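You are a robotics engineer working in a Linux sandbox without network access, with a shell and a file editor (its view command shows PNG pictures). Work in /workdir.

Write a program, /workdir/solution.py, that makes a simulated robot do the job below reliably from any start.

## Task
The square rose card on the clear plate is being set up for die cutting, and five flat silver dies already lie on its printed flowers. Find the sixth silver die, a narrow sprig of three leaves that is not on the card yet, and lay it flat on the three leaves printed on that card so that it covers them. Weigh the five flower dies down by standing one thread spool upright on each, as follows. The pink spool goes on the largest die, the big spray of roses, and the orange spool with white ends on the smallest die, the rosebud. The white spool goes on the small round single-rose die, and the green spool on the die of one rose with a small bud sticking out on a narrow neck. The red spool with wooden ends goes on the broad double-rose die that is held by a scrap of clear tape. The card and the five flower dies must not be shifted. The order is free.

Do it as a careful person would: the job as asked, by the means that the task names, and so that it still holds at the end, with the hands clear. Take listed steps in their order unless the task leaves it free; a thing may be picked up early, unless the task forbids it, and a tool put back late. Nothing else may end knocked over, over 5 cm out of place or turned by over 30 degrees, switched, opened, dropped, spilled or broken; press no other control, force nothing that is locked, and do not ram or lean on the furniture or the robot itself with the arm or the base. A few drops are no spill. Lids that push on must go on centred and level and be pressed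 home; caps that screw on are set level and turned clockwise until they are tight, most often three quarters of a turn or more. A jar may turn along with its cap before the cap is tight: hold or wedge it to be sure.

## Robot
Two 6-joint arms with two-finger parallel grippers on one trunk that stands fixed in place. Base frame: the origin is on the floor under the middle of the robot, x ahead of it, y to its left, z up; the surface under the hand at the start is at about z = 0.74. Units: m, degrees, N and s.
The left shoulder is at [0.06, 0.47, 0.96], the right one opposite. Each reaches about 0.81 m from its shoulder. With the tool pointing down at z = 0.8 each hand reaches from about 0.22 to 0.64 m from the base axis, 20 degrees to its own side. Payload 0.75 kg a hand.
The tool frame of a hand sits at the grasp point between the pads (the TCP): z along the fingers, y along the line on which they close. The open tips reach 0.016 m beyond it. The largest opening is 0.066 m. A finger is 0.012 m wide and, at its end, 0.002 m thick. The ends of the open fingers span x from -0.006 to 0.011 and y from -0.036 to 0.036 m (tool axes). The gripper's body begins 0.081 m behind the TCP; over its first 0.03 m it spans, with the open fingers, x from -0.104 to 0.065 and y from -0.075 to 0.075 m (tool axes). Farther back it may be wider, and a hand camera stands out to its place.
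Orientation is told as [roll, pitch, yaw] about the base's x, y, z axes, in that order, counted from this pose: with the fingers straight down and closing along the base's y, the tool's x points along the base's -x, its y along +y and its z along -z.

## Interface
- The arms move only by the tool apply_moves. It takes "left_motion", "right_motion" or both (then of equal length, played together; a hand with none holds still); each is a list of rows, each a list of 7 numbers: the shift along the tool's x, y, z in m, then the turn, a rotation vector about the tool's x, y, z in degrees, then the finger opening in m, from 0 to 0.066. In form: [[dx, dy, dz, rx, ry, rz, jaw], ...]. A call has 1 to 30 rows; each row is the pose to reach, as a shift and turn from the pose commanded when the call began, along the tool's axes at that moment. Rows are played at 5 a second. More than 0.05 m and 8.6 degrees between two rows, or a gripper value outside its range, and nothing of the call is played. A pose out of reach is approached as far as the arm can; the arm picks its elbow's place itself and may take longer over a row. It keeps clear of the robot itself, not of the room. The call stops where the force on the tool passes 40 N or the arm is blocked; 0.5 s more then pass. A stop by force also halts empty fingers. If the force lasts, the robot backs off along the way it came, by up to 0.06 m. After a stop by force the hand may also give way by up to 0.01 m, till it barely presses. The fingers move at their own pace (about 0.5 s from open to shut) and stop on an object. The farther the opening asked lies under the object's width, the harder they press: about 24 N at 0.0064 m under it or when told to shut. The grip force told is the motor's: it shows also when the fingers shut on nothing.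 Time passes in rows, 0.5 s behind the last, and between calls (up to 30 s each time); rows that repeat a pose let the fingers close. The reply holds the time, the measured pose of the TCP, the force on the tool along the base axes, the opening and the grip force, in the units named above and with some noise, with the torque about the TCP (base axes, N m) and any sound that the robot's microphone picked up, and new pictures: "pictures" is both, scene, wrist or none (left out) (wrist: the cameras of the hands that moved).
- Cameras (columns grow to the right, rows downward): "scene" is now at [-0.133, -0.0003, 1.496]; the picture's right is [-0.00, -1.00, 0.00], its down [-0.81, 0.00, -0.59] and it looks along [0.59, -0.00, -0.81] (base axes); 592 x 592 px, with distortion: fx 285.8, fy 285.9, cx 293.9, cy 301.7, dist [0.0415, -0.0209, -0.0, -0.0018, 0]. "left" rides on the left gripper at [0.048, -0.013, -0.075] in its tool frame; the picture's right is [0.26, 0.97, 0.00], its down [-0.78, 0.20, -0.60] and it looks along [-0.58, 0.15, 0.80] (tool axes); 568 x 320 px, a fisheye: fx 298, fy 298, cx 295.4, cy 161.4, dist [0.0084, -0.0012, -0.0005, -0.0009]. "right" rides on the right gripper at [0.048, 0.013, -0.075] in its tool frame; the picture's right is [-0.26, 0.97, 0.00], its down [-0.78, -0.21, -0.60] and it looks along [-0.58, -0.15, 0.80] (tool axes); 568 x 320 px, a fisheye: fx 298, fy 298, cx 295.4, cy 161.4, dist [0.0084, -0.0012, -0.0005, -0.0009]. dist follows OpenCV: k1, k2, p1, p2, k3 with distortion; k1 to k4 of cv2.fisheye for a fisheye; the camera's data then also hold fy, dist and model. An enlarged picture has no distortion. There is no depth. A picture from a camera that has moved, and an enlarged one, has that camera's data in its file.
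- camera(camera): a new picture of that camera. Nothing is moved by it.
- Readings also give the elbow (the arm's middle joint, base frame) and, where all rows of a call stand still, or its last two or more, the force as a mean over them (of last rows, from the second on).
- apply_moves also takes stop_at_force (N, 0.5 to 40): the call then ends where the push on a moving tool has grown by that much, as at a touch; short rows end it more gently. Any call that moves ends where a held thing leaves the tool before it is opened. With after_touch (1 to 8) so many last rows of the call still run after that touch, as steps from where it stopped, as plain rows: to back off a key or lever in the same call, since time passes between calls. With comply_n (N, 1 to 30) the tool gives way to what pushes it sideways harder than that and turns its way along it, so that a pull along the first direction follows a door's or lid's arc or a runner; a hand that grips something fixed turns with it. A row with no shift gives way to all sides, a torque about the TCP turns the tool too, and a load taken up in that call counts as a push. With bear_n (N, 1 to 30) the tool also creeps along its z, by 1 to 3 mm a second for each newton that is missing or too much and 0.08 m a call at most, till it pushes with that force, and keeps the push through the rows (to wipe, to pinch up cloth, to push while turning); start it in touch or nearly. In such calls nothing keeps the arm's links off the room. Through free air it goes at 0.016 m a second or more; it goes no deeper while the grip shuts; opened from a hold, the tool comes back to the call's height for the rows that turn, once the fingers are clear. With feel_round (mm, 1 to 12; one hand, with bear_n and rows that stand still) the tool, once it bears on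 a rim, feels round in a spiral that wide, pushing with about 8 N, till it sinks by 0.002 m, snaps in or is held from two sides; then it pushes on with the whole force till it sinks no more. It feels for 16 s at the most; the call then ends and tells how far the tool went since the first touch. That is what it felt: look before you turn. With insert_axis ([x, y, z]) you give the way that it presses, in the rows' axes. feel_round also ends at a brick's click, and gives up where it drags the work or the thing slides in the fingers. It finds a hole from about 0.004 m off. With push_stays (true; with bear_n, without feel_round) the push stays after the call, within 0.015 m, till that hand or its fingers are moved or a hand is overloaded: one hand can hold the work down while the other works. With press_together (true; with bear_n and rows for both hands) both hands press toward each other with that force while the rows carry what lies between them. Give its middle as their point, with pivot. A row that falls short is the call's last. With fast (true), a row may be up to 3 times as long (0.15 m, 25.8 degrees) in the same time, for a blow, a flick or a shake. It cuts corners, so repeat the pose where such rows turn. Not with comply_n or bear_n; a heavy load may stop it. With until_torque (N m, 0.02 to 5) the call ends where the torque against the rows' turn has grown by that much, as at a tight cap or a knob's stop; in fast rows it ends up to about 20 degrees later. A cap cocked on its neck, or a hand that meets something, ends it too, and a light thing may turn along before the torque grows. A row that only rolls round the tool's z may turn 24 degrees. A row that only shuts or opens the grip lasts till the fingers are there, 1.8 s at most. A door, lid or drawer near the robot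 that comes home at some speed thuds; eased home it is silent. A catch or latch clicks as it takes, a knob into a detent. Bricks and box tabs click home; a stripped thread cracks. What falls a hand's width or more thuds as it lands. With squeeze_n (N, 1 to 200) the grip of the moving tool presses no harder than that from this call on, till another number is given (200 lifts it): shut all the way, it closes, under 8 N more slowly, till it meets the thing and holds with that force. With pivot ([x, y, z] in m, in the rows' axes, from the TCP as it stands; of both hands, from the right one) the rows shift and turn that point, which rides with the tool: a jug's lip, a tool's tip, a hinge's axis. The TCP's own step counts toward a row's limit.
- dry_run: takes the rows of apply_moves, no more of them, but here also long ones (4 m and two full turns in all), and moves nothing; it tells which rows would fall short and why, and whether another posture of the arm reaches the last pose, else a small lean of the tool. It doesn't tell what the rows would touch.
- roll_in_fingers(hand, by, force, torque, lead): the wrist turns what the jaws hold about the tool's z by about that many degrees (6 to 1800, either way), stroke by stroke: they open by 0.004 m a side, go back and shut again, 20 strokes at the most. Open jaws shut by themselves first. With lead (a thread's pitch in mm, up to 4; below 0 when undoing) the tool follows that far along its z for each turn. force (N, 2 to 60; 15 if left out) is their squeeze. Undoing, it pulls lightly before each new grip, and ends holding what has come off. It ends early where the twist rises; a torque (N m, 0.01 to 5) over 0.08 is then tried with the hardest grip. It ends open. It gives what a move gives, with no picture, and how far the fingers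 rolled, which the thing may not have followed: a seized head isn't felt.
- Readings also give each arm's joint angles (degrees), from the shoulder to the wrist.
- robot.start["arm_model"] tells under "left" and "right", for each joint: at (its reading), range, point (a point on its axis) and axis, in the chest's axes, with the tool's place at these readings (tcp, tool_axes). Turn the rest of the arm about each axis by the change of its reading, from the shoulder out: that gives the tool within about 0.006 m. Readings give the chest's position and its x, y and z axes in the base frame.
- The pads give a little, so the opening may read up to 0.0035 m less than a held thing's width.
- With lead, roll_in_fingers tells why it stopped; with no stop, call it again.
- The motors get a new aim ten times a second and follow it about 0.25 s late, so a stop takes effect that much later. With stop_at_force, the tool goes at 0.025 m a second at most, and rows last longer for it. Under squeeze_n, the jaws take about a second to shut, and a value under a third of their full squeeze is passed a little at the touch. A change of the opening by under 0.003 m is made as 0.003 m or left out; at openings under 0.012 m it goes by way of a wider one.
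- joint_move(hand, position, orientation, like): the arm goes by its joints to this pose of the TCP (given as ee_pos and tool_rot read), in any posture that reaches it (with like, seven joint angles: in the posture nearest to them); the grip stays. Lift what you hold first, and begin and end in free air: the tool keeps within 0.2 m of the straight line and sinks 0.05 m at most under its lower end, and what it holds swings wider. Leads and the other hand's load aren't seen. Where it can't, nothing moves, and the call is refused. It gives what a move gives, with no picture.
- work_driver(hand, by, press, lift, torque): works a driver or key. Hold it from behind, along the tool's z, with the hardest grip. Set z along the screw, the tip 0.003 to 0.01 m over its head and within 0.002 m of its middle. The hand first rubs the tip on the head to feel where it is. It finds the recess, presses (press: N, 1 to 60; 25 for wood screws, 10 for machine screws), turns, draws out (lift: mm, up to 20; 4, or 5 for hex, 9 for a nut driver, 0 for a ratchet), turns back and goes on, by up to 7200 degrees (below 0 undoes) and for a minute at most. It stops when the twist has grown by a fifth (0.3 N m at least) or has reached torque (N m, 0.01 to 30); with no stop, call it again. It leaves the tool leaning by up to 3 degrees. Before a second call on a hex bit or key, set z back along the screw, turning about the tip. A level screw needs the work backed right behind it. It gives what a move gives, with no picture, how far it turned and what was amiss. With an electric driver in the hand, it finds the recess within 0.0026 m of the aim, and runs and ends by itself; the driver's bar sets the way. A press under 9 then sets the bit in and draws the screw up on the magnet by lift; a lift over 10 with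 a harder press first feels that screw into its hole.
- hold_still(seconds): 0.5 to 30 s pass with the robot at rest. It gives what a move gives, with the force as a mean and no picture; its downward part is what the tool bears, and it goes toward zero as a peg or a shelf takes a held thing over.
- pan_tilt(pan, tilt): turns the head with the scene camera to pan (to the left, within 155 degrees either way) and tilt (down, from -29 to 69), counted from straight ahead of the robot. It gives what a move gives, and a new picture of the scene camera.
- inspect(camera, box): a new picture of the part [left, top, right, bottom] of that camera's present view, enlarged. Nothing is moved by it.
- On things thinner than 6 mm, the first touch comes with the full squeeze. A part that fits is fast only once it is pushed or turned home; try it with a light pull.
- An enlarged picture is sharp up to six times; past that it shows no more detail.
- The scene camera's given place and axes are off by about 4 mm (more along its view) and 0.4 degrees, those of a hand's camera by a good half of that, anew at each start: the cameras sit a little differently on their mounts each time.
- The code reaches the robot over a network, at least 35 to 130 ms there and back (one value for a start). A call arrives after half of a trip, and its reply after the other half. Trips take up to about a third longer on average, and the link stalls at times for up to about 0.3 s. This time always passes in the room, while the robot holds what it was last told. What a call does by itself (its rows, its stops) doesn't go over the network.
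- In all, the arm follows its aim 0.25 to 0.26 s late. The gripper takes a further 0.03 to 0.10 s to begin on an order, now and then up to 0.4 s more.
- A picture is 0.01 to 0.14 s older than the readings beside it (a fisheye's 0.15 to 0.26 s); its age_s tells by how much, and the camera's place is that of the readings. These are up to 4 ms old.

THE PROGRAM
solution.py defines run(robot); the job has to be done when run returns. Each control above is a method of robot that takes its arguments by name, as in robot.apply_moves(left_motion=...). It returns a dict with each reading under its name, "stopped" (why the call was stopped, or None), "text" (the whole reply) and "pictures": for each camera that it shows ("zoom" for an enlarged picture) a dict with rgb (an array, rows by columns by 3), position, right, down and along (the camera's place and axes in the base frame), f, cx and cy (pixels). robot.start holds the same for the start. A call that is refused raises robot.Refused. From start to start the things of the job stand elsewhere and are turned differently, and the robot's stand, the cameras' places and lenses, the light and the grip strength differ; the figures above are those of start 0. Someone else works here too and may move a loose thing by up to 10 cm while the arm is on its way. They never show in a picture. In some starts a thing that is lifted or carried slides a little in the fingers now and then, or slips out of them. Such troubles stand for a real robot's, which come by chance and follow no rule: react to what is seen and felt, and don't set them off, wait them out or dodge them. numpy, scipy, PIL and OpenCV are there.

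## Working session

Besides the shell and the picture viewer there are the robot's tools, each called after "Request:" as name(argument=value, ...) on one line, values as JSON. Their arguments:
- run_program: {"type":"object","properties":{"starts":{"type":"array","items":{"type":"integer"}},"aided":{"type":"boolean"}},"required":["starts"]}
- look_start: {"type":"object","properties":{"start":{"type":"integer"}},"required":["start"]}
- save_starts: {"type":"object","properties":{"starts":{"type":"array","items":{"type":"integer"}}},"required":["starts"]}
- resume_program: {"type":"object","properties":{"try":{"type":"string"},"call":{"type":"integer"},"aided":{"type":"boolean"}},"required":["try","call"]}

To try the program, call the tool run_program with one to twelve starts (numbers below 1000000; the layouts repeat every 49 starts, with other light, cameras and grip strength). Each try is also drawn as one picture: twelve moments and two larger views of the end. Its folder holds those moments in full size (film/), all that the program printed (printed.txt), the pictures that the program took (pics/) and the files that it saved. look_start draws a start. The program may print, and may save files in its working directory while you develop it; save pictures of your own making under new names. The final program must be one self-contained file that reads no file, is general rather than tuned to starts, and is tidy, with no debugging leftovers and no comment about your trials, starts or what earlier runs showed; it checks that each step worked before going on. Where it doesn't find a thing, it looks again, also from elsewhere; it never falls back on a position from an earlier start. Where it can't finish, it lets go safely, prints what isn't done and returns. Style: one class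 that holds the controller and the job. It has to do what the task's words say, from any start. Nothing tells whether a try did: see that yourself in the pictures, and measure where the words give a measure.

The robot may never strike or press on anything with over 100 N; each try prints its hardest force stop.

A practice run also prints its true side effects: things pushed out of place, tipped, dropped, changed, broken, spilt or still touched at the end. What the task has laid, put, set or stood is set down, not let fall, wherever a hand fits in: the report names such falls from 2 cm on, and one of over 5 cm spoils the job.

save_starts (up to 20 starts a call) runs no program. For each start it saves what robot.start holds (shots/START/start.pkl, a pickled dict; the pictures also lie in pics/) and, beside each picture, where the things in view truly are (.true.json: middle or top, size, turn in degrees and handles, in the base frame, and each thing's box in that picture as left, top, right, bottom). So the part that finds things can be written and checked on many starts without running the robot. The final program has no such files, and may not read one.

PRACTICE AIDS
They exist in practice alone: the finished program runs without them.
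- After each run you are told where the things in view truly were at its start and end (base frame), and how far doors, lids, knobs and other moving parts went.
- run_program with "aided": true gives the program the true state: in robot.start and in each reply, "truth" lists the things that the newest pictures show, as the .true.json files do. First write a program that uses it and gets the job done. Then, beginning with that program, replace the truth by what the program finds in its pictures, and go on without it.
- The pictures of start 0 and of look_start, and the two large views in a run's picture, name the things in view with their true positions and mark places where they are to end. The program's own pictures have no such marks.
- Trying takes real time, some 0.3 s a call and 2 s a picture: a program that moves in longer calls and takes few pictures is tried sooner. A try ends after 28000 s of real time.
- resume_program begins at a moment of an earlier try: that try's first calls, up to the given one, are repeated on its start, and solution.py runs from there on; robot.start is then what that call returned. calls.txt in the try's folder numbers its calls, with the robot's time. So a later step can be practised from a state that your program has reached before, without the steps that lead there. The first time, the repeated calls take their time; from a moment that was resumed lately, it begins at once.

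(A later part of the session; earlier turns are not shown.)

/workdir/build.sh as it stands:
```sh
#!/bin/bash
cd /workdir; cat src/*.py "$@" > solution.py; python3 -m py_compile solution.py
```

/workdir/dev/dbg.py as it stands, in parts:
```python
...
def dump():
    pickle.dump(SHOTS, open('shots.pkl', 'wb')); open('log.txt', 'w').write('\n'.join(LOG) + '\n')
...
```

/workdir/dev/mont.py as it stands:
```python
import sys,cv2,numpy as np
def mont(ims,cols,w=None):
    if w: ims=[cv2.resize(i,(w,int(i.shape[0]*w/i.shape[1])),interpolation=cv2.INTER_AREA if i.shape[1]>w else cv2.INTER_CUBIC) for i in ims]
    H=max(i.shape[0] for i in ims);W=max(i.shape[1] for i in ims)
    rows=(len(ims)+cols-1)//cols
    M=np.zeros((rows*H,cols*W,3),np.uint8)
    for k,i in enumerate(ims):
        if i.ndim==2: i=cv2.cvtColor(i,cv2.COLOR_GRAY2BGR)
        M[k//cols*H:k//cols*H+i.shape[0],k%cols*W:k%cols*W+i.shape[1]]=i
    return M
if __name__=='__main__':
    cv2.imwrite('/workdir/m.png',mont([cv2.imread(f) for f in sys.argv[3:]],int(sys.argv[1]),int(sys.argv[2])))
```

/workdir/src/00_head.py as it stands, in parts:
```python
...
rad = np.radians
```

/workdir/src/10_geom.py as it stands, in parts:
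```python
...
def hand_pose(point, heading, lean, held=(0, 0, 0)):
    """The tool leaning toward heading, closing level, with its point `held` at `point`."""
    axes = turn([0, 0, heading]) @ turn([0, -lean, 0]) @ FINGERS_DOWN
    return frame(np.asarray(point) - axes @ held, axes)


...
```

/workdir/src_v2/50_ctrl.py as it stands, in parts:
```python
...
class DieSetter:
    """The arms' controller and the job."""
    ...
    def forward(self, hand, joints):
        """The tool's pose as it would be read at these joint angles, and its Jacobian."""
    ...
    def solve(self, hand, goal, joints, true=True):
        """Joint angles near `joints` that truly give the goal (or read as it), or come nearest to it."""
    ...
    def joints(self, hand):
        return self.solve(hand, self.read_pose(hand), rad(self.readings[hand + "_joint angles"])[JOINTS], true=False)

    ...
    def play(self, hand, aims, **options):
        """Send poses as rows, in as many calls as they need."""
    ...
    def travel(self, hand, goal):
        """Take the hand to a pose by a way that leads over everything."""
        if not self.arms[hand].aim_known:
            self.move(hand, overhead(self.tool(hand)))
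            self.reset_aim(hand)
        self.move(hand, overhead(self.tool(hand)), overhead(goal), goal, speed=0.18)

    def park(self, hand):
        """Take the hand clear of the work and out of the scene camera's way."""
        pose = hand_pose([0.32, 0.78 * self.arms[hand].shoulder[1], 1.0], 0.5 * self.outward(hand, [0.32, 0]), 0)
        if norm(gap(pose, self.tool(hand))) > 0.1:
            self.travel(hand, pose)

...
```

```bash
cd /workdir && cat dev/dbg.py dev/x5.py dev/sum.py dev/show.py; ls runs; cat runs/032_start6/log.txt | tail -80
```

```text
import pickle, time, functools
np.set_printoptions(precision=1, suppress=True, linewidth=170)
_fit, _run = fit, run
SHOTS, LOG, JOB = [], [], []
def log(*a):
    LOG.append(' '.join(str(x) for x in a))
def fit(view, guess, model, cov):
    r = _fit(view, guess, model, cov)
    name = {id(CARD_MODEL): 'card', id(LEAF_MODEL): 'leaf', id(LID_MODEL): 'lid', id(spool_model): 'spool'}.get(id(model), 'other')
    O = inv(view.camera) @ r.pose
    SHOTS.append(dict(name=name, pic=view.picture, camera=view.camera.copy(), guess=guess, cov=cov, pose=r.pose, free=view.free, uv=pixels(view.picture, apply(O, model(O)[0])), share=r.share, scene=view.camera[2, 3] > 1.3))
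    if not (name == 'spool' and view.camera[2, 3] > 1.3) and r.share > 0.4 or view.camera[2, 3] < 1.3:
        log('   #%d %s %.2f n%d d' % (len(SHOTS) - 1, name, r.share, r.count), r.twist[:3] * 1000, np.degrees(r.twist[3:]), 'at', r.pose[:3, 3] * 1000, 'yaw %.1f tilt %.1f' % (np.degrees(yaw_of(r.pose)), np.degrees(np.arccos(min(r.pose[2, 2], 1)))))
    return r
def true_of(reply, name):
    return [t for t in reply.get('truth', []) if t['name'].startswith(name)]
TRUTH = {}
def truth_news(reply):
    for t in reply.get('truth') or []:
        if 'centre' in t and any(k in t['name'] for k in ('die', 'spool', 'card', 'bead jar lid')):
            v = (*t['centre'], t.get('yaw'), t.get('tilt')); old = TRUTH.setdefault(t['name'], [])
            if v not in old:
                if len(old) >= (5 if 'spool' in t['name'] else 1): log('      TRUE', t['name'], v)
                old.append(v)
class Spy:
    def __init__(s, r):
        s.r = r; s.start = dict(r.start); s.n = 0; s.Refused = r.Refused
        if r.start['t'] > 0:
            s.start['pictures'] = {c: r.camera(camera=c)['pictures'][c] for c in ('scene', 'left', 'right')}
    def __getattr__(s, k):
        def call(**kw):
            s.n += 1; r = getattr(s.r, k)(**kw); truth_news(r)
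            if r.get('stopped'): log('   STOPPED', s.n, r['stopped'])
            for line in str(r.get('text', '')).splitlines():
                if 'sound' in line or 'heard' in line: log('   SOUND', s.n, line)
            return r
        return call
def traced(name):
    f = getattr(DieSetter, name)
    @functools.wraps(f)
    def g(self, *a, **k):
        r = f(self, *a, **k); tag = '%s c%d t%.0f' % (name, self.robot.n, self.readings['t'])
        if name in ('move', 'settle'):
            G = a[-1] if name == 'move' else a[1]; T = self.tool(a[0]); log(' ', tag, a[0][0], 'to', G[:3, 3] * 1000, 'miss', gap(G, T)[:3] * 1000, 'h%.0f l%.0f' % (np.degrees(heading_of(G)), np.degrees(np.arccos(-G[2, 2]))))
        elif name == 'grip': log(' ', tag, a, self.opening(a[0]))
        elif name == 'survey': log(tag, ' '.join('%s(%.0f,%.0f)' % (k[0], *v[:2] * 1000) for k, v in self.spools.items()))
        elif name == 'route': log(tag, a[0], r.hand, 'cost %.1f' % r.cost, np.degrees([np.arccos(-r.held[2, 2]), r.heading]), r.goal * 1000)
        elif name == 'see_held': log(' ', tag, r[:3, 3] * 1000, r[:3, 2] * 57.3, self.readings[a[0] + '_opening'])
        elif name == 'find_edge': log(tag, a, r)
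        elif name == 'see_fallen': log(tag, r[:3, 3] * 1000, 'yaw %.0f' % np.degrees(yaw_of(r)), face_up(r))
        elif name == 'see_overhang': log(' ', tag, r[1] * 1000)
        return r
    setattr(DieSetter, name, g)
for _n in ('move', 'settle', 'grip', 'survey', 'route', 'see_held', 'see_overhang', 'find_edge', 'see_fallen'): traced(_n)
_print = print
def print(*a):
    _print(*a); log('PRINT', *a)
def dump():
    pickle.dump(SHOTS, open('shots.pkl', 'wb')); open('log.txt', 'w').write('\n'.join(LOG) + '\n')
def run(robot):
    try: _run(Spy(robot))
    finally: dump()

def _run(robot):
    J = DieSetter(robot)
    J.grip('right', OPEN, squeeze_n=200)
    J.find_card(); J.survey()
    for _ in range(2):
        if J.attempt(J.lay_leaf): break
    log('laid', J.leaf_laid)
import sys,re,glob
for d in sys.argv[1:]:
    L=open(d+'/log.txt').read().splitlines()
    print('==',d,'calls',len(open(d+'/calls.txt').read().splitlines()))
    for l in L:
        if any(k in l for k in ('PRINT','STOPPED','SOUND')) or ('TRUE' in l and 'die' in l and 'leaf' not in l) or ('TRUE' in l and ('card' in l or 'lid' in l)): print('  ',l.strip()[:170])
import sys,pickle,cv2,numpy as np
sys.path.insert(0,'/workdir/dev')
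from mont import mont
def draw(s):
    im=s['pic']['rgb'][...,::-1].copy(); im=(255*(im/255.)**0.8).astype(np.uint8)
    im[s['free']==0,0]=90
    for u in s['uv'][::1 if s['name']!='card' else 2]:
        if np.abs(u).max()<3000: cv2.circle(im,tuple(np.int32(u*16)),8,(0,255,0),-1,cv2.LINE_AA,4)
    return im
if __name__=='__main__':
    S=pickle.load(open(sys.argv[1]+'/shots.pkl','rb')); ims=[]
    for i in sys.argv[4:]:
        im=draw(S[int(i)]); cv2.putText(im,i,(4,20),0,0.7,(0,255,255),2); ims.append(im)
    cv2.imwrite('/workdir/m.png',mont(ims,int(sys.argv[2]),int(sys.argv[3])))
002_start1
005_start0
006_start0
007_start0
007_start1
007_start15
007_start2
007_start3
007_start8
008_start0
008_start2
008_start4
008_start5
009_start0
010_start0
011_start0
011_start5
012_start0
013_start5
014_start0
015_start0
016_start0
017_start1
018_start2
019_start15
019_start3
019_start4
019_start5
020_start6
020_start7
020_start8
020_start9
021_start6
022_start6
023_start6
024_start6
025_start7
026_start7
027_start7
028_start7
029_start7
030_start7
031_start7
032_start6
  move c2 t61 r to [ 491.2 -155.4  890. ] miss [ -4.1  -2.7 -24.3] h34 l25
  move c4 t65 r to [ 320.  -366.5 1000. ] miss [-0.3  2.3 -4.7] h31 l0
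   #0 card 0.82 n1077 d [-3.3 -0.9  2.2] [-0.3 -0.4  1. ] at [486.7  -0.8 747.9] yaw -2.0 tilt 0.4
survey c8 t65 w(399,229) r(314,111) o(306,-62) p(321,173) g(332,-136)
   #10 leaf 0.40 n106 d [ 0.3 -2.9 -0.6] [ 0.1 -0.1  5.3] at [219.1 -11.  835.4] yaw -79.7 tilt 0.2
   #13 leaf 0.89 n233 d [ 0.2 -0.7 -0.5] [-0.1 -0.1  2.7] at [ 535.9 -187.5  739.8] yaw -142.3 tilt 0.1
  move c10 t78 r to [452.1 -38.7 886.7] miss [-0.2  2.4  1.4] h48 l20
  grip c11 t79 ('right', 0.03) 0.0299
   #17 other 1.00 n84 d [-1.4  2.3  1.9] [ 0.  -0.1 -0.1] at [452.4 -38.3 884.6] yaw -131.9 tilt 159.9
  grip c13 t81 ('right', 0.066) 0.0659
   #18 other 1.00 n84 d [-1.7  2.2  2.5] [ 0.  -0.1 -0.2] at [452.7 -38.3 882.3] yaw -131.8 tilt 159.8
   #19 card 0.84 n840 d [4.2 7.9 2.7] [ 1.3 -1.2 -3.5] at [491.1   7.  748.4] yaw -5.5 tilt 1.8
  move c16 t85 r to [431.3 -23.9 849.6] miss [-1.   1.2  0.6] h23 l30
   #20 card 0.84 n763 d [-1.9  3.9  1. ] [0.6 0.  0.3] at [484.9   3.2 746.7] yaw -1.7 tilt 0.6
  move c18 t89 r to [ 320.  -366.5 1000. ] miss [-1.1 -0.2 -1. ] h31 l0
find_edge c19 t89 (np.float64(0.394),) -0.33276363344211324
  move c20 t92 r to [ 510.9 -202.4  890. ] miss [ 1.2  1.  -3.2] h31 l5
   #21 leaf 0.95 n249 d [ 0.1 -0.3 -0.5] [-0.1 -0.1 -2.1] at [ 538.  -188.6  740.8] yaw -142.1 tilt 0.1
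   #22 leaf 0.28 n74 d [ 0.3 -0.7 -0. ] [0.1 0.  0.7] at [ 537.  -189.2  741.3] yaw 34.3 tilt 179.9
see_fallen c21 t92 [ 538.  -188.6  740.8] yaw -142 True
  move c22 t98 r to [ 545.4 -169.   777.6] miss [-0.9 -2.1  1.5] h-29 l34
   #23 leaf 0.77 n202 d [-1.1 -2.4  0. ] [ 0.2  0.2 -0.2] at [ 537.4 -186.   740.8] yaw -142.3 tilt 0.3
  move c24 t100 r to [ 554.5 -171.9  766.1] miss [-0.7 -1.6 -0.4] h-29 l34
  settle c25 t101 r to [ 554.5 -171.9  766.1] miss [-0.6  0.2 -0.1] h-29 l34
      TRUE leaf trio die (0.537, -0.186, 0.741, 99.0, 0)
  move c26 t103 r to [ 554.5 -171.9  759.1] miss [ 0.1 -0.1 -1.4] h-29 l34
      TRUE leaf trio die (0.529, -0.184, 0.741, 100.0, 0)
  move c27 t105 r to [ 542.5 -169.   759.1] miss [-1.8  0.5 -1.7] h-29 l34
  move c28 t107 r to [ 534.5 -164.1  777.3] miss [1.6 0.4 1.3] h-29 l34
  move c29 t112 r to [ 501.2 -200.8  890. ] miss [-0.8 -2.2  0.6] h31 l5
   #24 leaf 0.96 n252 d [-0.1  0.  -0.4] [-0.  -0.3 -1. ] at [ 529.7 -185.6  740.9] yaw -141.0 tilt 0.3
   #25 leaf 0.31 n81 d [ 0.2  0.  -0.8] [-0.   0.2 -1.8] at [ 528.6 -186.8  742.1] yaw 36.8 tilt 179.8
see_fallen c30 t112 [ 529.7 -185.6  740.9] yaw -141 True
  move c31 t118 r to [ 543.9 -167.1  779.5] miss [ 0.1 -1.5  0.4] h-49 l24
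   #26 leaf 0.61 n160 d [-0.5 -1.9 -0.6] [ 0.1 -0.  -0.5] at [ 528.9 -183.8  740.3] yaw -141.5 tilt 0.1
  move c33 t120 r to [ 548.5 -171.3  765.6] miss [-2.9 -3.1 -2.2] h-49 l24
  settle c34 t122 r to [ 548.5 -171.3  765.6] miss [0.6 0.2 1. ] h-49 l24
      TRUE leaf trio die (0.53, -0.183, 0.741, 100.0, 0)
  move c35 t124 r to [ 548.5 -171.3  758.6] miss [-0.2  0.7 -1.5] h-49 l24
      TRUE leaf trio die (0.494, -0.196, 0.741, 103.0, 0)
  move c36 t127 r to [ 500.6 -189.9  758.6] miss [-2.  -0.9 -1.9] h-49 l24
      TRUE leaf trio die (0.494, -0.196, 0.741, 103.0, 1)
  move c37 t129 r to [ 497.2 -182.9  778.8] miss [1.3 1.5 2.9] h-49 l24
  move c38 t135 r to [ 457.3 -219.6  890. ] miss [ 0.7 -0.4  0.1] h32 l5
   #27 leaf 0.98 n258 d [-0.2 -0.6 -0.2] [-0.  -0.   1.9] at [ 494.8 -198.9  741.1] yaw -138.1 tilt 0.0
   #28 leaf 0.27 n72 d [ 0.4 -0.7 -0.8] [-0.   0.3  1. ] at [ 493.7 -199.8  742.1] yaw 39.0 tilt 179.7
see_fallen c39 t135 [ 494.8 -198.9  741.1] yaw -138 True
  move c40 t141 r to [ 470.5 -211.2  779.7] miss [-1.1 -2.7  0.7] h-29 l24
   #29 leaf 0.74 n194 d [ 0.1 -2.   0. ] [ 0.1  0.1 -0.4] at [ 493.4 -197.4  741.1] yaw -138.5 tilt 0.1
  move c42 t143 r to [ 476.3 -213.6  766.5] miss [-0.4 -2.1  0.5] h-29 l24
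  settle c44 t145 r to [ 476.3 -213.6  766.5] miss [-0.7 -0.3  1.1] h-29 l24
  move c45 t147 r to [ 476.3 -213.6  759.5] miss [ 0.6 -0.3 -0.4] h-29 l24
      TRUE leaf trio die (0.483, -0.203, 0.741, 103.0, 1)
  move c46 t151 r to [ 408.7 -256.5  759.5] miss [-0.9  0.1 -0.4] h-29 l24
  move c47 t153 r to [ 402.4 -252.7  778.2] miss [0.2 0.5 0.1] h-29 l24
  move c48 t158 r to [ 402.6 -257.   890. ] miss [ 0. -2.  1.] h32 l5
   #30 leaf 0.14 n37 d [-0.9  1.2  1.7] [-0.   0.3 -0.5] at [ 441.4 -205.7  743. ] yaw 179.5 tilt 0.3
   #31 leaf 0.22 n57 d [ 0.1 -0.6 -0.4] [ 0.  -0.   2.1] at [ 440.6 -202.7  741.7] yaw -7.1 tilt 180.0
PRINT the fallen leaf die is not where it was seen
  move c50 t161 r to [ 320.  -366.5 1000. ] miss [ 1.1 -3.5 -1.1] h31 l0
   #32 leaf 0.40 n105 d [ 1.3 -0.6 -0.3] [-0.1 -0.   0.2] at [218.9 -60.8 835.7] yaw -94.8 tilt 0.1
   #36 leaf 0.86 n225 d [-0.9 -0.4 -0.3] [-0.4  0.   1.4] at [ 481.6 -203.9  740. ] yaw -138.6 tilt 0.4
find_edge c52 t161 (np.float64(0.394),) -0.33276363344211324
  move c53 t171 r to [ 457.  -219.4  890. ] miss [ 1.9 -2.6 -1.3] h32 l5
   #40 leaf 0.95 n250 d [ 0.2 -0.2 -0.4] [-0.1  0.1  1.3] at [ 483.8 -206.2  740.9] yaw -138.7 tilt 0.1
   #41 leaf 0.29 n76 d [ 0.3 -0.5 -0.5] [ 0.2 -0.   0.1] at [ 487.  -238.8  741.8] yaw -75.1 tilt 179.8
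see_fallen c54 t171 [ 483.8 -206.2  740.9] yaw -139 True
  move c55 t176 r to [ 465.1 -221.6  780.2] miss [ 1.  -2.8 -0. ] h-9 l14
   #42 leaf 0.66 n105 d [ 0.1 -1.5  0.1] [0.  0.2 0.1] at [ 482.7 -205.1  741. ] yaw -138.6 tilt 0.2
  move c57 t178 r to [ 468.8 -221.3  765.9] miss [ 0.5 -2.   0.4] h-9 l14
  settle c58 t179 r to [ 468.8 -221.3  765.9] miss [-1.1 -0.2 -0.3] h-9 l14
  move c59 t182 r to [ 468.8 -221.3  758.9] miss [-0.4  0.7 -0.4] h-9 l14
      TRUE leaf trio die (0.473, -0.208, 0.741, 102.0, 1)
  move c60 t186 r to [ 401.1 -263.9  758.9] miss [-1.2 -0.7 -0.2] h-9 l14
  move c61 t188 r to [ 397.4 -262.5  778.4] miss [-0.   0.9  0.1] h-9 l15
  move c62 t192 r to [ 391.4 -264.2  890. ] miss [ 0.3 -0.9  0.7] h32 l5
   #43 leaf 0.24 n62 d [-1.4  1.6 -0.4] [ 0.  -0.2  0.8] at [ 452.8 -228.7  740.9] yaw -104.2 tilt 0.2
   #44 leaf 0.30 n79 d [1.2 0.8 0.4] [ 0.  -0.2  1.1] at [ 455.9 -225.   740.9] yaw 28.9 tilt 179.8
PRINT the fallen leaf die is not where it was seen
laid False
```

View /workdir/start0/pics/000_scene.png

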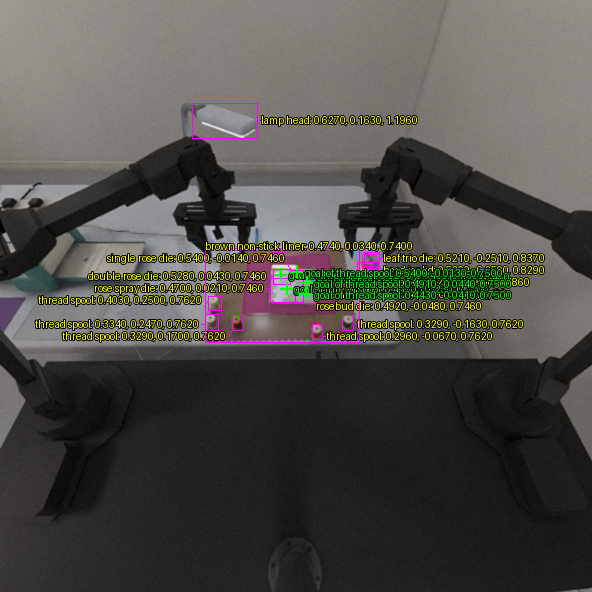

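```bash
cd /workdir && python dev/sum.py runs/020_start6 runs/020_start7 runs/020_start8 runs/020_start9; grep -n "route\|TRUE\|PRINT" runs/020_start6/log.txt | cut -c1-170 | head -70
```

```text
== runs/020_start6 calls 222
   TRUE bead jar lid (0.52, -0.249, 0.829, -91.0, 0)
   STOPPED 42 stopped in row 7 (right hand): the held thing left the tool; the commanded pose is now the measured one
   PRINT the right arm was stopped: stopped in row 7 (right hand): the held thing left the tool; the commanded pose is now the measured one
   PRINT the left arm cannot reach [ 0.5 -0.1  0.7]
   PRINT the left arm cannot reach [ 0.5 -0.1  0.7]
   PRINT the left arm cannot reach [ 0.5 -0.1  0.7]
   PRINT the left arm cannot reach [ 0.5 -0.1  0.7]
   PRINT the left arm cannot reach [ 0.5 -0.1  0.7]
   PRINT the white spool is not where it was seen
   TRUE single rose die (0.541, -0.015, 0.746, -92.0, 0)
   TRUE single rose die (0.54, -0.015, 0.746, -92.0, 0)
   TRUE double rose die (0.527, 0.044, 0.746, -92.0, 0)
   TRUE double rose die (0.526, 0.046, 0.746, -92.0, 0)
   TRUE double rose die (0.525, 0.047, 0.746, -92.0, 0)
   TRUE rose and bud die (0.444, -0.039, 0.746, -92.0, 0)
   TRUE rose spray die (0.47, 0.022, 0.746, -92.0, 0)
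   PRINT Not done: the leaf die is not on its print
== runs/020_start7 calls 178
   TRUE single rose die (0.49, -0.015, 0.746, -92.0, 0)
   TRUE rosebud die (0.441, -0.044, 0.746, -92.0, 0)
   TRUE rose and bud die (0.394, -0.039, 0.746, -92.0, 0)
== runs/020_start8 calls 183
   TRUE bead jar lid (0.569, -0.201, 0.829, -90.0, 1)
   TRUE single rose die (0.591, 0.036, 0.746, -92.0, 0)
   STOPPED 87 stopped in row 3 (left hand): the force on the tool passed its limit at 40 N (the readings are from after the stop); the commanded pose is now the measured one
   PRINT the left arm was stopped: stopped in row 3 (left hand): the force on the tool passed its limit at 40 N (the readings are from after the stop); the commanded pose is
   TRUE rosebud die (0.542, 0.003, 0.746, -92.0, 0)
   TRUE rosebud die (0.543, 0.003, 0.746, -92.0, 0)
   TRUE rose and bud die (0.494, 0.011, 0.746, -92.0, 0)
== runs/020_start9 calls 210
   STOPPED 46 stopped in row 9 (right hand): the held thing left the tool; the commanded pose is now the measured one
   PRINT the right arm was stopped: stopped in row 9 (right hand): the held thing left the tool; the commanded pose is now the measured one
   PRINT the left arm cannot reach [ 0.5 -0.1  0.7]
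   PRINT the leaf die is not where it was seen
   PRINT the left arm cannot reach [ 0.5 -0.1  0.7]
   PRINT the left arm cannot reach [ 0.5 -0.1  0.7]
   PRINT the left arm cannot reach [ 0.5 -0.1  0.7]
   TRUE single rose die (0.541, -0.015, 0.746, -92.0, 0)
   TRUE single rose die (0.54, -0.015, 0.746, -92.0, 0)
   TRUE double rose die (0.529, 0.044, 0.746, -92.0, 0)
   TRUE double rose die (0.529, 0.045, 0.746, -92.0, 0)
   TRUE double rose die (0.529, 0.046, 0.746, -92.0, 0)
   PRINT Not done: the leaf die is not on its print
28:      TRUE leaf trio die (0.513, -0.255, 0.837, -90.0, 0)
42:      TRUE leaf trio die (0.513, -0.253, 0.838, -84.0, 2)
43:      TRUE bead jar lid (0.52, -0.249, 0.829, -91.0, 0)
45:      TRUE leaf trio die (0.507, -0.254, 0.848, -83.0, 2)
50:      TRUE leaf trio die (0.537, -0.187, 0.741, 99.0, 0)
52:PRINT the right arm was stopped: stopped in row 7 (right hand): the held thing left the tool; the commanded pose is now the measured one
65:PRINT the left arm cannot reach [ 0.5 -0.1  0.7]
68:PRINT the left arm cannot reach [ 0.5 -0.1  0.7]
70:PRINT the left arm cannot reach [ 0.5 -0.1  0.7]
72:PRINT the left arm cannot reach [ 0.5 -0.1  0.7]
74:PRINT the left arm cannot reach [ 0.5 -0.1  0.7]
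76:route c77 t82 white left cost 4.5 [ 26.  -85.3] [538.  -14.8 746.5]
77:      TRUE thread spool (0.438, 0.192, 0.762, -88.0, 0)
80:PRINT the white spool is not where it was seen
83:route c82 t106 white left cost 4.0 [26.   3.3] [538.  -14.8 746.5]
91:      TRUE thread spool (0.439, 0.192, 0.763, -87.0, 0)
93:      TRUE thread spool (0.439, 0.191, 0.778, -87.0, 1)
95:      TRUE thread spool (0.439, 0.191, 0.778, -87.0, 0)
99:      TRUE thread spool (0.541, -0.01, 0.782, -136.0, 1)
105:      TRUE thread spool (0.539, -0.011, 0.768, -136.0, 1)
106:      TRUE single rose die (0.541, -0.015, 0.746, -92.0, 0)
111:      TRUE thread spool (0.54, -0.012, 0.77, -137.0, 1)
112:      TRUE thread spool (0.539, -0.012, 0.768, -137.0, 1)
113:      TRUE single rose die (0.54, -0.015, 0.746, -92.0, 0)
114:      TRUE thread spool (0.537, -0.011, 0.769, -136.0, 1)
115:      TRUE thread spool (0.539, -0.012, 0.771, -136.0, 1)
117:      TRUE thread spool (0.541, -0.013, 0.775, -136.0, 0)
119:      TRUE thread spool (0.539, -0.012, 0.768, -136.0, 0)
120:      TRUE thread spool (0.539, -0.012, 0.773, -137.0, 0)
122:      TRUE thread spool (0.539, -0.012, 0.768, -137.0, 0)
128:route c112 t146 red left cost 1.9 [ 14.  -74.7] [526.6  41.3 746.5]
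136:      TRUE thread spool (0.317, 0.113, 0.762, -154.0, 0)
138:      TRUE thread spool (0.318, 0.112, 0.779, -154.0, 0)
143:      TRUE thread spool (0.528, 0.043, 0.782, -122.0, 0)
149:      TRUE thread spool (0.53, 0.043, 0.783, -122.0, 1)
151:      TRUE thread spool (0.531, 0.043, 0.783, -122.0, 1)
155:      TRUE thread spool (0.526, 0.046, 0.768, -122.0, 1)
156:      TRUE thread spool (0.524, 0.048, 0.769, -122.0, 1)
157:      TRUE double rose die (0.527, 0.044, 0.746, -92.0, 0)
158:      TRUE thread spool (0.526, 0.047, 0.77, -122.0, 0)
159:      TRUE thread spool (0.527, 0.046, 0.774, -122.0, 0)
161:      TRUE thread spool (0.528, 0.044, 0.776, -122.0, 1)
163:      TRUE thread spool (0.527, 0.044, 0.768, -122.0, 1)
164:      TRUE thread spool (0.525, 0.047, 0.768, -122.0, 0)
165:      TRUE double rose die (0.526, 0.046, 0.746, -92.0, 0)
166:      TRUE thread spool (0.531, 0.045, 0.775, -122.0, 1)
167:      TRUE double rose die (0.525, 0.047, 0.746, -92.0, 0)
168:      TRUE thread spool (0.53, 0.045, 0.775, -122.0, 1)
170:      TRUE thread spool (0.531, 0.048, 0.768, -123.0, 1)
176:route c145 t189 orange right cost 0.8 [14.  68.9] [489.4 -45.9 746.5]
185:      TRUE thread spool (0.308, -0.057, 0.781, -43.0, 0)
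190:      TRUE thread spool (0.491, -0.046, 0.785, -67.0, 0)
196:      TRUE thread spool (0.494, -0.043, 0.777, -67.0, 1)
201:      TRUE thread spool (0.492, -0.042, 0.777, -67.0, 1)
202:      TRUE thread spool (0.488, -0.047, 0.769, -67.0, 0)
203:      TRUE thread spool (0.491, -0.044, 0.773, -67.0, 0)
205:      TRUE thread spool (0.492, -0.044, 0.771, -67.0, 1)
208:      TRUE thread spool (0.493, -0.043, 0.768, -67.0, 0)
214:route c169 t222 pink left cost 1.4 [ 10.  -58.7] [465.2  21.1 746.5]
222:      TRUE thread spool (0.322, 0.174, 0.762, -95.0, 0)
224:      TRUE thread spool (0.322, 0.173, 0.78, -95.0, 0)
229:      TRUE thread spool (0.467, 0.024, 0.784, -85.0, 1)
231:      TRUE thread spool (0.467, 0.024, 0.783, -85.0, 1)
235:      TRUE thread spool (0.467, 0.024, 0.783, -84.0, 1)
237:      TRUE thread spool (0.466, 0.024, 0.772, -84.0, 1)
242:      TRUE thread spool (0.465, 0.023, 0.77, -84.0, 1)
243:      TRUE thread spool (0.467, 0.024, 0.77, -84.0, 1)
244:      TRUE thread spool (0.466, 0.025, 0.772, -84.0, 1)
245:      TRUE thread spool (0.468, 0.022, 0.778, -85.0, 0)
247:      TRUE thread spool (0.466, 0.022, 0.768, -85.0, 1)
```

```bash
cd /workdir && sed -n 96,175p runs/020_start6/log.txt | cut -c1-170; sed -n 1,5p runs/020_start6/calls.txt; sed -n 90,140p runs/020_start6/calls.txt | cut -c1-200
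```

```text
   #66 spool 0.72 n98 d [1.  0.3 1.2] [-0.3 -0.5  0. ] at [440.6 189.1 753.7] yaw 3.4 tilt 0.3
   #67 spool 0.72 n98 d [1.  0.3 1.2] [-0.3 -0.5  0. ] at [440.6 189.1 753.7] yaw 3.4 tilt 0.3
  see_held c94 t122 [13.9 -0.1 35.5] [-24.7   0.2 -51.7] 0.0237
      TRUE thread spool (0.541, -0.01, 0.782, -136.0, 1)
  move c95 t127 l to [536.  -12.9 798.7] miss [-2.3 -1.3  2.7] h-45 l26
   #68 spool 0.67 n91 d [-0.1  0.2 -0.1] [ 0.1  0.1 -0. ] at [540.2 -13.3 757.9] yaw -45.0 tilt 0.3
   #69 spool 0.66 n90 d [-0.1  0.2 -0.1] [0.1 0.1 0. ] at [540.2 -13.3 757.9] yaw -45.0 tilt 0.3
  see_held c96 t127 [14.   0.1 35.5] [-24.8   0.1 -51.6] 0.0237
   #70 card 0.72 n260 d [ 0.9 -1.2 -1.7] [-0.1  0.  -0.4] at [487.6  -2.  744. ] yaw -2.3 tilt 0.1
      TRUE thread spool (0.539, -0.011, 0.768, -136.0, 1)
      TRUE single rose die (0.541, -0.015, 0.746, -92.0, 0)
  move c98 t129 l to [535.9 -12.9 791.1] miss [ 0.2 -1.8  7. ] h-45 l26
   #71 spool 0.76 n104 d [ 0.  -0.1 -0.1] [-0.1  0.1 -0. ] at [537.1 -12.7 745.9] yaw -45.1 tilt 1.1
   #72 spool 0.77 n105 d [ 0.  -0.1 -0.1] [-0.1  0.1 -0. ] at [537.1 -12.7 745.8] yaw -45.1 tilt 1.1
  see_held c99 t129 [14.  -0.  35.6] [-24.9   0.2 -51.6] 0.0237
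      TRUE thread spool (0.54, -0.012, 0.77, -137.0, 1)
      TRUE thread spool (0.539, -0.012, 0.768, -137.0, 1)
      TRUE single rose die (0.54, -0.015, 0.746, -92.0, 0)
      TRUE thread spool (0.537, -0.011, 0.769, -136.0, 1)
      TRUE thread spool (0.539, -0.012, 0.771, -136.0, 1)
  settle c103 t134 l to [535.9 -12.9 791.1] miss [ 0.3 -1.   4.2] h-45 l26
      TRUE thread spool (0.541, -0.013, 0.775, -136.0, 0)
  move c104 t136 l to [535.9 -12.9 787.1] miss [-1.4  0.1 -3.1] h-45 l26
      TRUE thread spool (0.539, -0.012, 0.768, -136.0, 0)
      TRUE thread spool (0.539, -0.012, 0.773, -137.0, 0)
  settle c106 t138 l to [535.9 -12.9 787.1] miss [-0.2 -0.7 -1.3] h-45 l26
      TRUE thread spool (0.539, -0.012, 0.768, -137.0, 0)
  grip c107 t140 ('left', 0.038) 0.0376
  move c108 t142 l to [521.    3.8 833.7] miss [-0.6 -0.1  6.4] h-46 l25
   #73 spool 0.74 n137 d [-0.5  1.1 -1.3] [-0.   0.2  0. ] at [537.5 -13.7 745.2] yaw 0.0 tilt 0.2
  move c110 t146 l to [ 320.   366.7 1000. ] miss [-0.2  1.5 -0. ] h-31 l0
survey c112 t146 w(537,-14) r(314,111) o(306,-62) p(321,173) g(332,-136)
route c112 t146 red left cost 1.9 [ 14.  -74.7] [526.6  41.3 746.5]
  move c113 t150 l to [308.9 129.9 859.9] miss [ 0.4 -1.   3.7] h-75 l14
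   #80 spool 0.68 n119 d [ 0.6  0.2 -5.5] [-0.   0.7 -0. ] at [314.8 111.  734.8] yaw -0.0 tilt 0.7
  move c115 t153 l to [312.5 119.1 808.8] miss [-1.4  0.8  2.7] h-75 l14
   #81 spool 0.82 n146 d [0.3 0.3 2.1] [ 0.1 -0.1 -0. ] at [315.1 111.3 736.8] yaw -0.0 tilt 0.1
  move c117 t155 l to [315.3 110.6 774. ] miss [-1.3 -0.4  2.1] h-75 l14
   #82 spool 0.86 n156 d [-0.3 -0.3 -0.1] [0.2 0.1 0. ] at [314.7 110.9 736.7] yaw 0.0 tilt 0.3
  settle c122 t160 l to [314.9 110.2 773.9] miss [-1.5 -1.5 -0.6] h-75 l14
      TRUE thread spool (0.317, 0.113, 0.762, -154.0, 0)
  grip c123 t162 ('left', 0) 0.0231
      TRUE thread spool (0.318, 0.112, 0.779, -154.0, 0)
  move c124 t164 l to [317.1 110.4 795. ] miss [-0.3  1.2  3. ] h-74 l14
   #83 spool 0.59 n77 d [0.1 2.8 0.8] [ 0.7 -0.1 -0. ] at [317.7 110.4 753.9] yaw -74.6 tilt 0.5
   #84 spool 0.58 n76 d [0.1 2.8 0.8] [ 0.7 -0.1 -0. ] at [317.7 110.4 754. ] yaw -74.6 tilt 0.5
  see_held c125 t164 [10.5  0.5 36.6] [-14.1  -0.5 -55.5] 0.0231
      TRUE thread spool (0.528, 0.043, 0.782, -122.0, 0)
  move c126 t168 l to [527.3  40.4 798.8] miss [-0.4  0.   2.2] h-42 l14
   #85 spool 0.65 n85 d [ 0.3  0.3 -0.6] [0.1 0.2 0. ] at [527.2  41.4 757.9] yaw -42.3 tilt 0.3
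   #86 spool 0.65 n85 d [ 0.3  0.3 -0.6] [0.1 0.2 0. ] at [527.2  41.4 757.9] yaw -42.3 tilt 0.3
  see_held c127 t168 [10.4  0.8 37.3] [-14.3  -0.6 -55.5] 0.0231
   #87 card 0.59 n297 d [ 0.7  1.4 -0.3] [0.  0.3 0.3] at [487.4   0.6 745.4] yaw -1.7 tilt 0.3
      TRUE thread spool (0.53, 0.043, 0.783, -122.0, 1)
  move c129 t170 l to [526.9  40.6 791.7] miss [-2.8  1.9 -6.8] h-42 l14
      TRUE thread spool (0.531, 0.043, 0.783, -122.0, 1)
   #88 spool 0.65 n84 d [-0.  0.  0.] [0. 0. 0.] at [529.6  39.2 759.9] yaw -42.4 tilt 0.5
   #89 spool 0.65 n84 d [-0.  0.  0.] [0. 0. 0.] at [529.6  39.2 759.9] yaw -42.4 tilt 0.5
  see_held c130 t170 [10.4  0.8 37.2] [-14.3  -0.7 -55.5] 0.0231
      TRUE thread spool (0.526, 0.046, 0.768, -122.0, 1)
      TRUE thread spool (0.524, 0.048, 0.769, -122.0, 1)
      TRUE double rose die (0.527, 0.044, 0.746, -92.0, 0)
      TRUE thread spool (0.526, 0.047, 0.77, -122.0, 0)
      TRUE thread spool (0.527, 0.046, 0.774, -122.0, 0)
  settle c134 t175 l to [526.9  40.6 791.7] miss [ 0.7 -0.8  3. ] h-42 l14
      TRUE thread spool (0.528, 0.044, 0.776, -122.0, 1)
  move c135 t176 l to [526.9  40.6 787.7] miss [-0.6  0.5 -3.1] h-42 l14
      TRUE thread spool (0.527, 0.044, 0.768, -122.0, 1)
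      TRUE thread spool (0.525, 0.047, 0.768, -122.0, 0)
      TRUE double rose die (0.526, 0.046, 0.746, -92.0, 0)
      TRUE thread spool (0.531, 0.045, 0.775, -122.0, 1)
      TRUE double rose die (0.525, 0.047, 0.746, -92.0, 0)
      TRUE thread spool (0.53, 0.045, 0.775, -122.0, 1)
  settle c139 t181 l to [526.9  40.6 787.7] miss [-2.4 -0.1 -2.2] h-42 l14
      TRUE thread spool (0.531, 0.048, 0.768, -123.0, 1)
  grip c140 t182 ('left', 0.038) 0.0382
  move c141 t185 l to [520.7  49.4 838.5] miss [0.2 0.2 7.8] h-42 l14
   #90 spool 0.77 n137 d [ 3.5  2.8 -2.3] [ 0.4 -0.4 -0. ] at [530.1  44.2 744.2] yaw -0.0 tilt 0.6
  move c143 t189 l to [ 320.   366.7 1000. ] miss [-0.8 -0.8  3.4] h-31 l0
survey c145 t189 w(537,-14) r(529,46) o(306,-62) p(321,173) g(332,-136)
1 1.2 s apply_moves
2 2.0 s joint_move
3 4.4 s apply_moves
4 5.6 s apply_moves
5 6.4 s joint_move
90 117.7 s apply_moves
91 118.9 s apply_moves
92 120.7 s apply_moves
93 122.5 s apply_moves
94 122.5 s inspect
95 126.7 s apply_moves
96 126.8 s inspect
97 127.1 s camera
98 129.2 s apply_moves
99 129.3 s inspect
100 130.8 s apply_moves
101 131.9 s apply_moves
102 133.1 s apply_moves
103 134.3 s apply_moves
104 136.1 s apply_moves
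105 137.3 s apply_moves
106 138.5 s apply_moves
107 139.9 s apply_moves
108 142.2 s apply_moves
109 142.3 s camera
110 146.5 s apply_moves
111 146.6 s inspect
112 147.1 s inspect
113 150.4 s apply_moves
114 150.5 s camera
115 152.9 s apply_moves
116 152.9 s camera
117 155.1 s apply_moves
118 155.2 s camera
119 156.7 s apply_moves
120 157.9 s apply_moves
121 159.1 s apply_moves
122 160.3 s apply_moves
123 162.1 s apply_moves
124 163.8 s apply_moves
125 163.9 s inspect
126 168.0 s apply_moves
127 168.1 s inspect
128 168.5 s camera
129 169.9 s apply_moves
130 170.0 s inspect
131 171.4 s apply_moves
132 172.6 s apply_moves
133 173.8 s apply_moves
134 175.0 s apply_moves
135 176.2 s apply_moves
136 177.4 s apply_moves
137 178.6 s apply_moves
138 179.8 s apply_moves
139 180.9 s apply_moves
140 182.3 s apply_moves
```

```bash
cd /workdir && cat dev/x1.py dev/x2.py; cat > dev/x6.py <<'EOF'

def _run(robot):
    J = DieSetter(robot); hand = 'left'; D = []
    J.park('right'); J.park('left')
    J.travel(hand, hand_pose([0.527, 0.04, 0.88], rad(-42), rad(14)))
    arm = J.arms[hand]
    aim = J.solve(hand, arm.command, J.joints(hand), true=False)
    def step(d, rows=1):
        nonlocal aim
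        aim = aim + rad(d)
        J.play(hand, [J.forward(hand, aim)[0]] * rows)
        D.append((J.readings['t'], np.degrees(aim), np.degrees(J.joints(hand)), J.readings[hand + '_joint angles'], J.readings[hand + '_ee_pos'], J.readings[hand + '_wrist_force']))
    for j, size, n in ((1, 0.15, 24), (2, 0.1, 16)):
        for sign in (1, -1, 1):
            for _ in range(n):
                step(np.eye(6)[j] * size * sign)
    pickle.dump(D, open('D.pkl', 'wb'))
EOF
./build.sh dev/dbg.py dev/x6.py
```

```text
def run(robot):
    np.set_printoptions(precision=2, suppress=True, linewidth=190)
    J = DieSetter(robot); out = []
    def rec(hand, tag, q0):
        q = J.joints(hand); lead = J.solve(hand, J.arms[hand].command, q, true=False) - q
        out.append('%s %-6s dq %s lead %s p %s' % (hand[0], tag, np.degrees(q - q0), np.degrees(lead), J.read_pose(hand)[:3, 3] * 1000))
        return q
    for hand, p, h, l in (('right', [0.5, -0.06, 0.85], 25, 22), ('left', [0.54, -0.01, 0.85], -46, 25)):
        J.park(hand)
        G = hand_pose(p, rad(h), rad(l))
        J.travel(hand, raised(G, 0.03)); J.move(hand, G, speed=0.05)
        q = rec(hand, 'start', J.joints(hand)); out.append('band %s' % np.degrees(J.friction_band(hand, q)))
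        for d, n in (([0, 0, -0.003], 4), ([0, 0, -0.001], 5), ([0, 0, 0], 1), ([0.001, 0, 0], 5), ([0, 0.001, 0], 4), ([0, 0, 0.003], 10)):
            for k in range(n):
                C = J.arms[hand].command
                J.play(hand, [nudged(C, np.r_[d, 0, 0, 0] * s) for s in (0.5, 1, 1)])
                q = rec(hand, str(np.int32(np.array(d) * 1000)).replace(' ', ''), q)
        J.park(hand)
    open('log.txt', 'w').write('\n'.join(out))

def _run(robot):
    J = DieSetter(robot)
    for hand in HANDS: J.park(hand)
    J.find_card(); J.survey(); J.lay_leaf()
    goal = J.card @ LEAF_ON_CARD; V = []
    for h, l, d in ((25, 22, 0.05), (25, 10, 0.07), (25, 30, 0.04), (60, 15, 0.06), (90, 5, 0.06), (-10, 15, 0.06), (-40, 5, 0.06), (110, 0, 0.07), (25, 20, 0.1)):
        G = backed(hand_pose(goal[:3, 3], rad(h), rad(l)), d)
        if J.strain('right', G) >= IMPOSSIBLE: log('skip', h, l); continue
        J.move('right', G, rest=3)
        v = J.card_view('right', leaf_points(goal)); ok = J.fix_on_card('right', v); J.fix_on_card('right', v)
        z = J.hand_view('right', goal[:3, 3], 200)
        r = fit(z, goal, LEAF_MODEL, spread(0.004, [0.004, 0.004, 0.05]))
        V.append(dict(pic=z.picture, camera=z.camera, free=z.free, ok=ok, whole=v.picture, wfree=v.free))
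    pickle.dump((J.card, V), open('views.pkl', 'wb'))
```

Request:
run_program(starts=[6], aided=true)

```text
start 6: the program ran to its end; ended at 108 s after 127 calls; force stops 0; side effects: none; picture: runs/033_start6/film.png
truly, at the start (base frame, m): leaf trio die middle [0.521, -0.251, 0.837], turned -90.0 degrees; leaves printed on the pink topper top [0.525, -0.056, 0.746], turned -92.0 degrees; thread spool middle [0.322, 0.175, 0.762], turned -95.0 degrees; rose spray die middle [0.47, 0.021, 0.746], turned -92.0 degrees; thread spool middle [0.333, -0.134, 0.762], turned 92.0 degrees; rose and bud die middle [0.444, -0.038, 0.746], turned -92.0 degrees; thread spool middle [0.315, 0.113, 0.762], turned -155.0 degrees; double rose die middle [0.528, 0.043, 0.746], turned -92.0 degrees; thread spool middle [0.401, 0.232, 0.762], turned -82.0 degrees; single rose die middle [0.54, -0.014, 0.746], turned -92.0 degrees; thread spool middle [0.306, -0.06, 0.762], turned -43.0 degrees; rosebud die middle [0.492, -0.048, 0.746], turned -92.0 degrees; bead jar lid middle [0.52, -0.25, 0.829], turned -90.0 degrees; lamp head middle [0.627, 0.163, 1.196], turned to -0.0 degrees (shut 0.0, open 60.0); bead jar middle [0.52, -0.25, 0.786], turned -90.0 degrees; brown non-stick liner middle [0.474, 0.034, 0.74], turned -90.0 degrees
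truly, at the end (base frame, m): leaf trio die middle [0.521, -0.251, 0.837], turned -90.0 degrees; leaves printed on the pink topper top [0.525, -0.056, 0.746], turned -92.0 degrees; thread spool middle [0.322, 0.175, 0.762], turned -95.0 degrees; rose spray die middle [0.47, 0.021, 0.746], turned -92.0 degrees; thread spool middle [0.333, -0.134, 0.762], turned 92.0 degrees; rose and bud die middle [0.444, -0.038, 0.746], turned -92.0 degrees; thread spool middle [0.315, 0.113, 0.762], turned -155.0 degrees; double rose die middle [0.528, 0.043, 0.746], turned -92.0 degrees; thread spool middle [0.401, 0.232, 0.762], turned -82.0 degrees; single rose die middle [0.54, -0.014, 0.746], turned -92.0 degrees; thread spool middle [0.306, -0.06, 0.762], turned -43.0 degrees; rosebud die middle [0.492, -0.048, 0.746], turned -92.0 degrees; pink silicone mat middle [0.508, 0.012, 0.741], turned -90.0 degrees; pink rose topper card middle [0.489, 0.001, 0.746], turned -92.0 degrees; brown non-stick liner middle [0.474, 0.034, 0.74], turned -90.0 degrees; scored cutting plate middle [0.468, 0.001, 0.744], turned -91.0 degrees
truly, parts that move: lamp head turns from 0 (shut) to 60 (open) degrees: -0 at the start, -0 to -0 on the way, -0 at the end
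```

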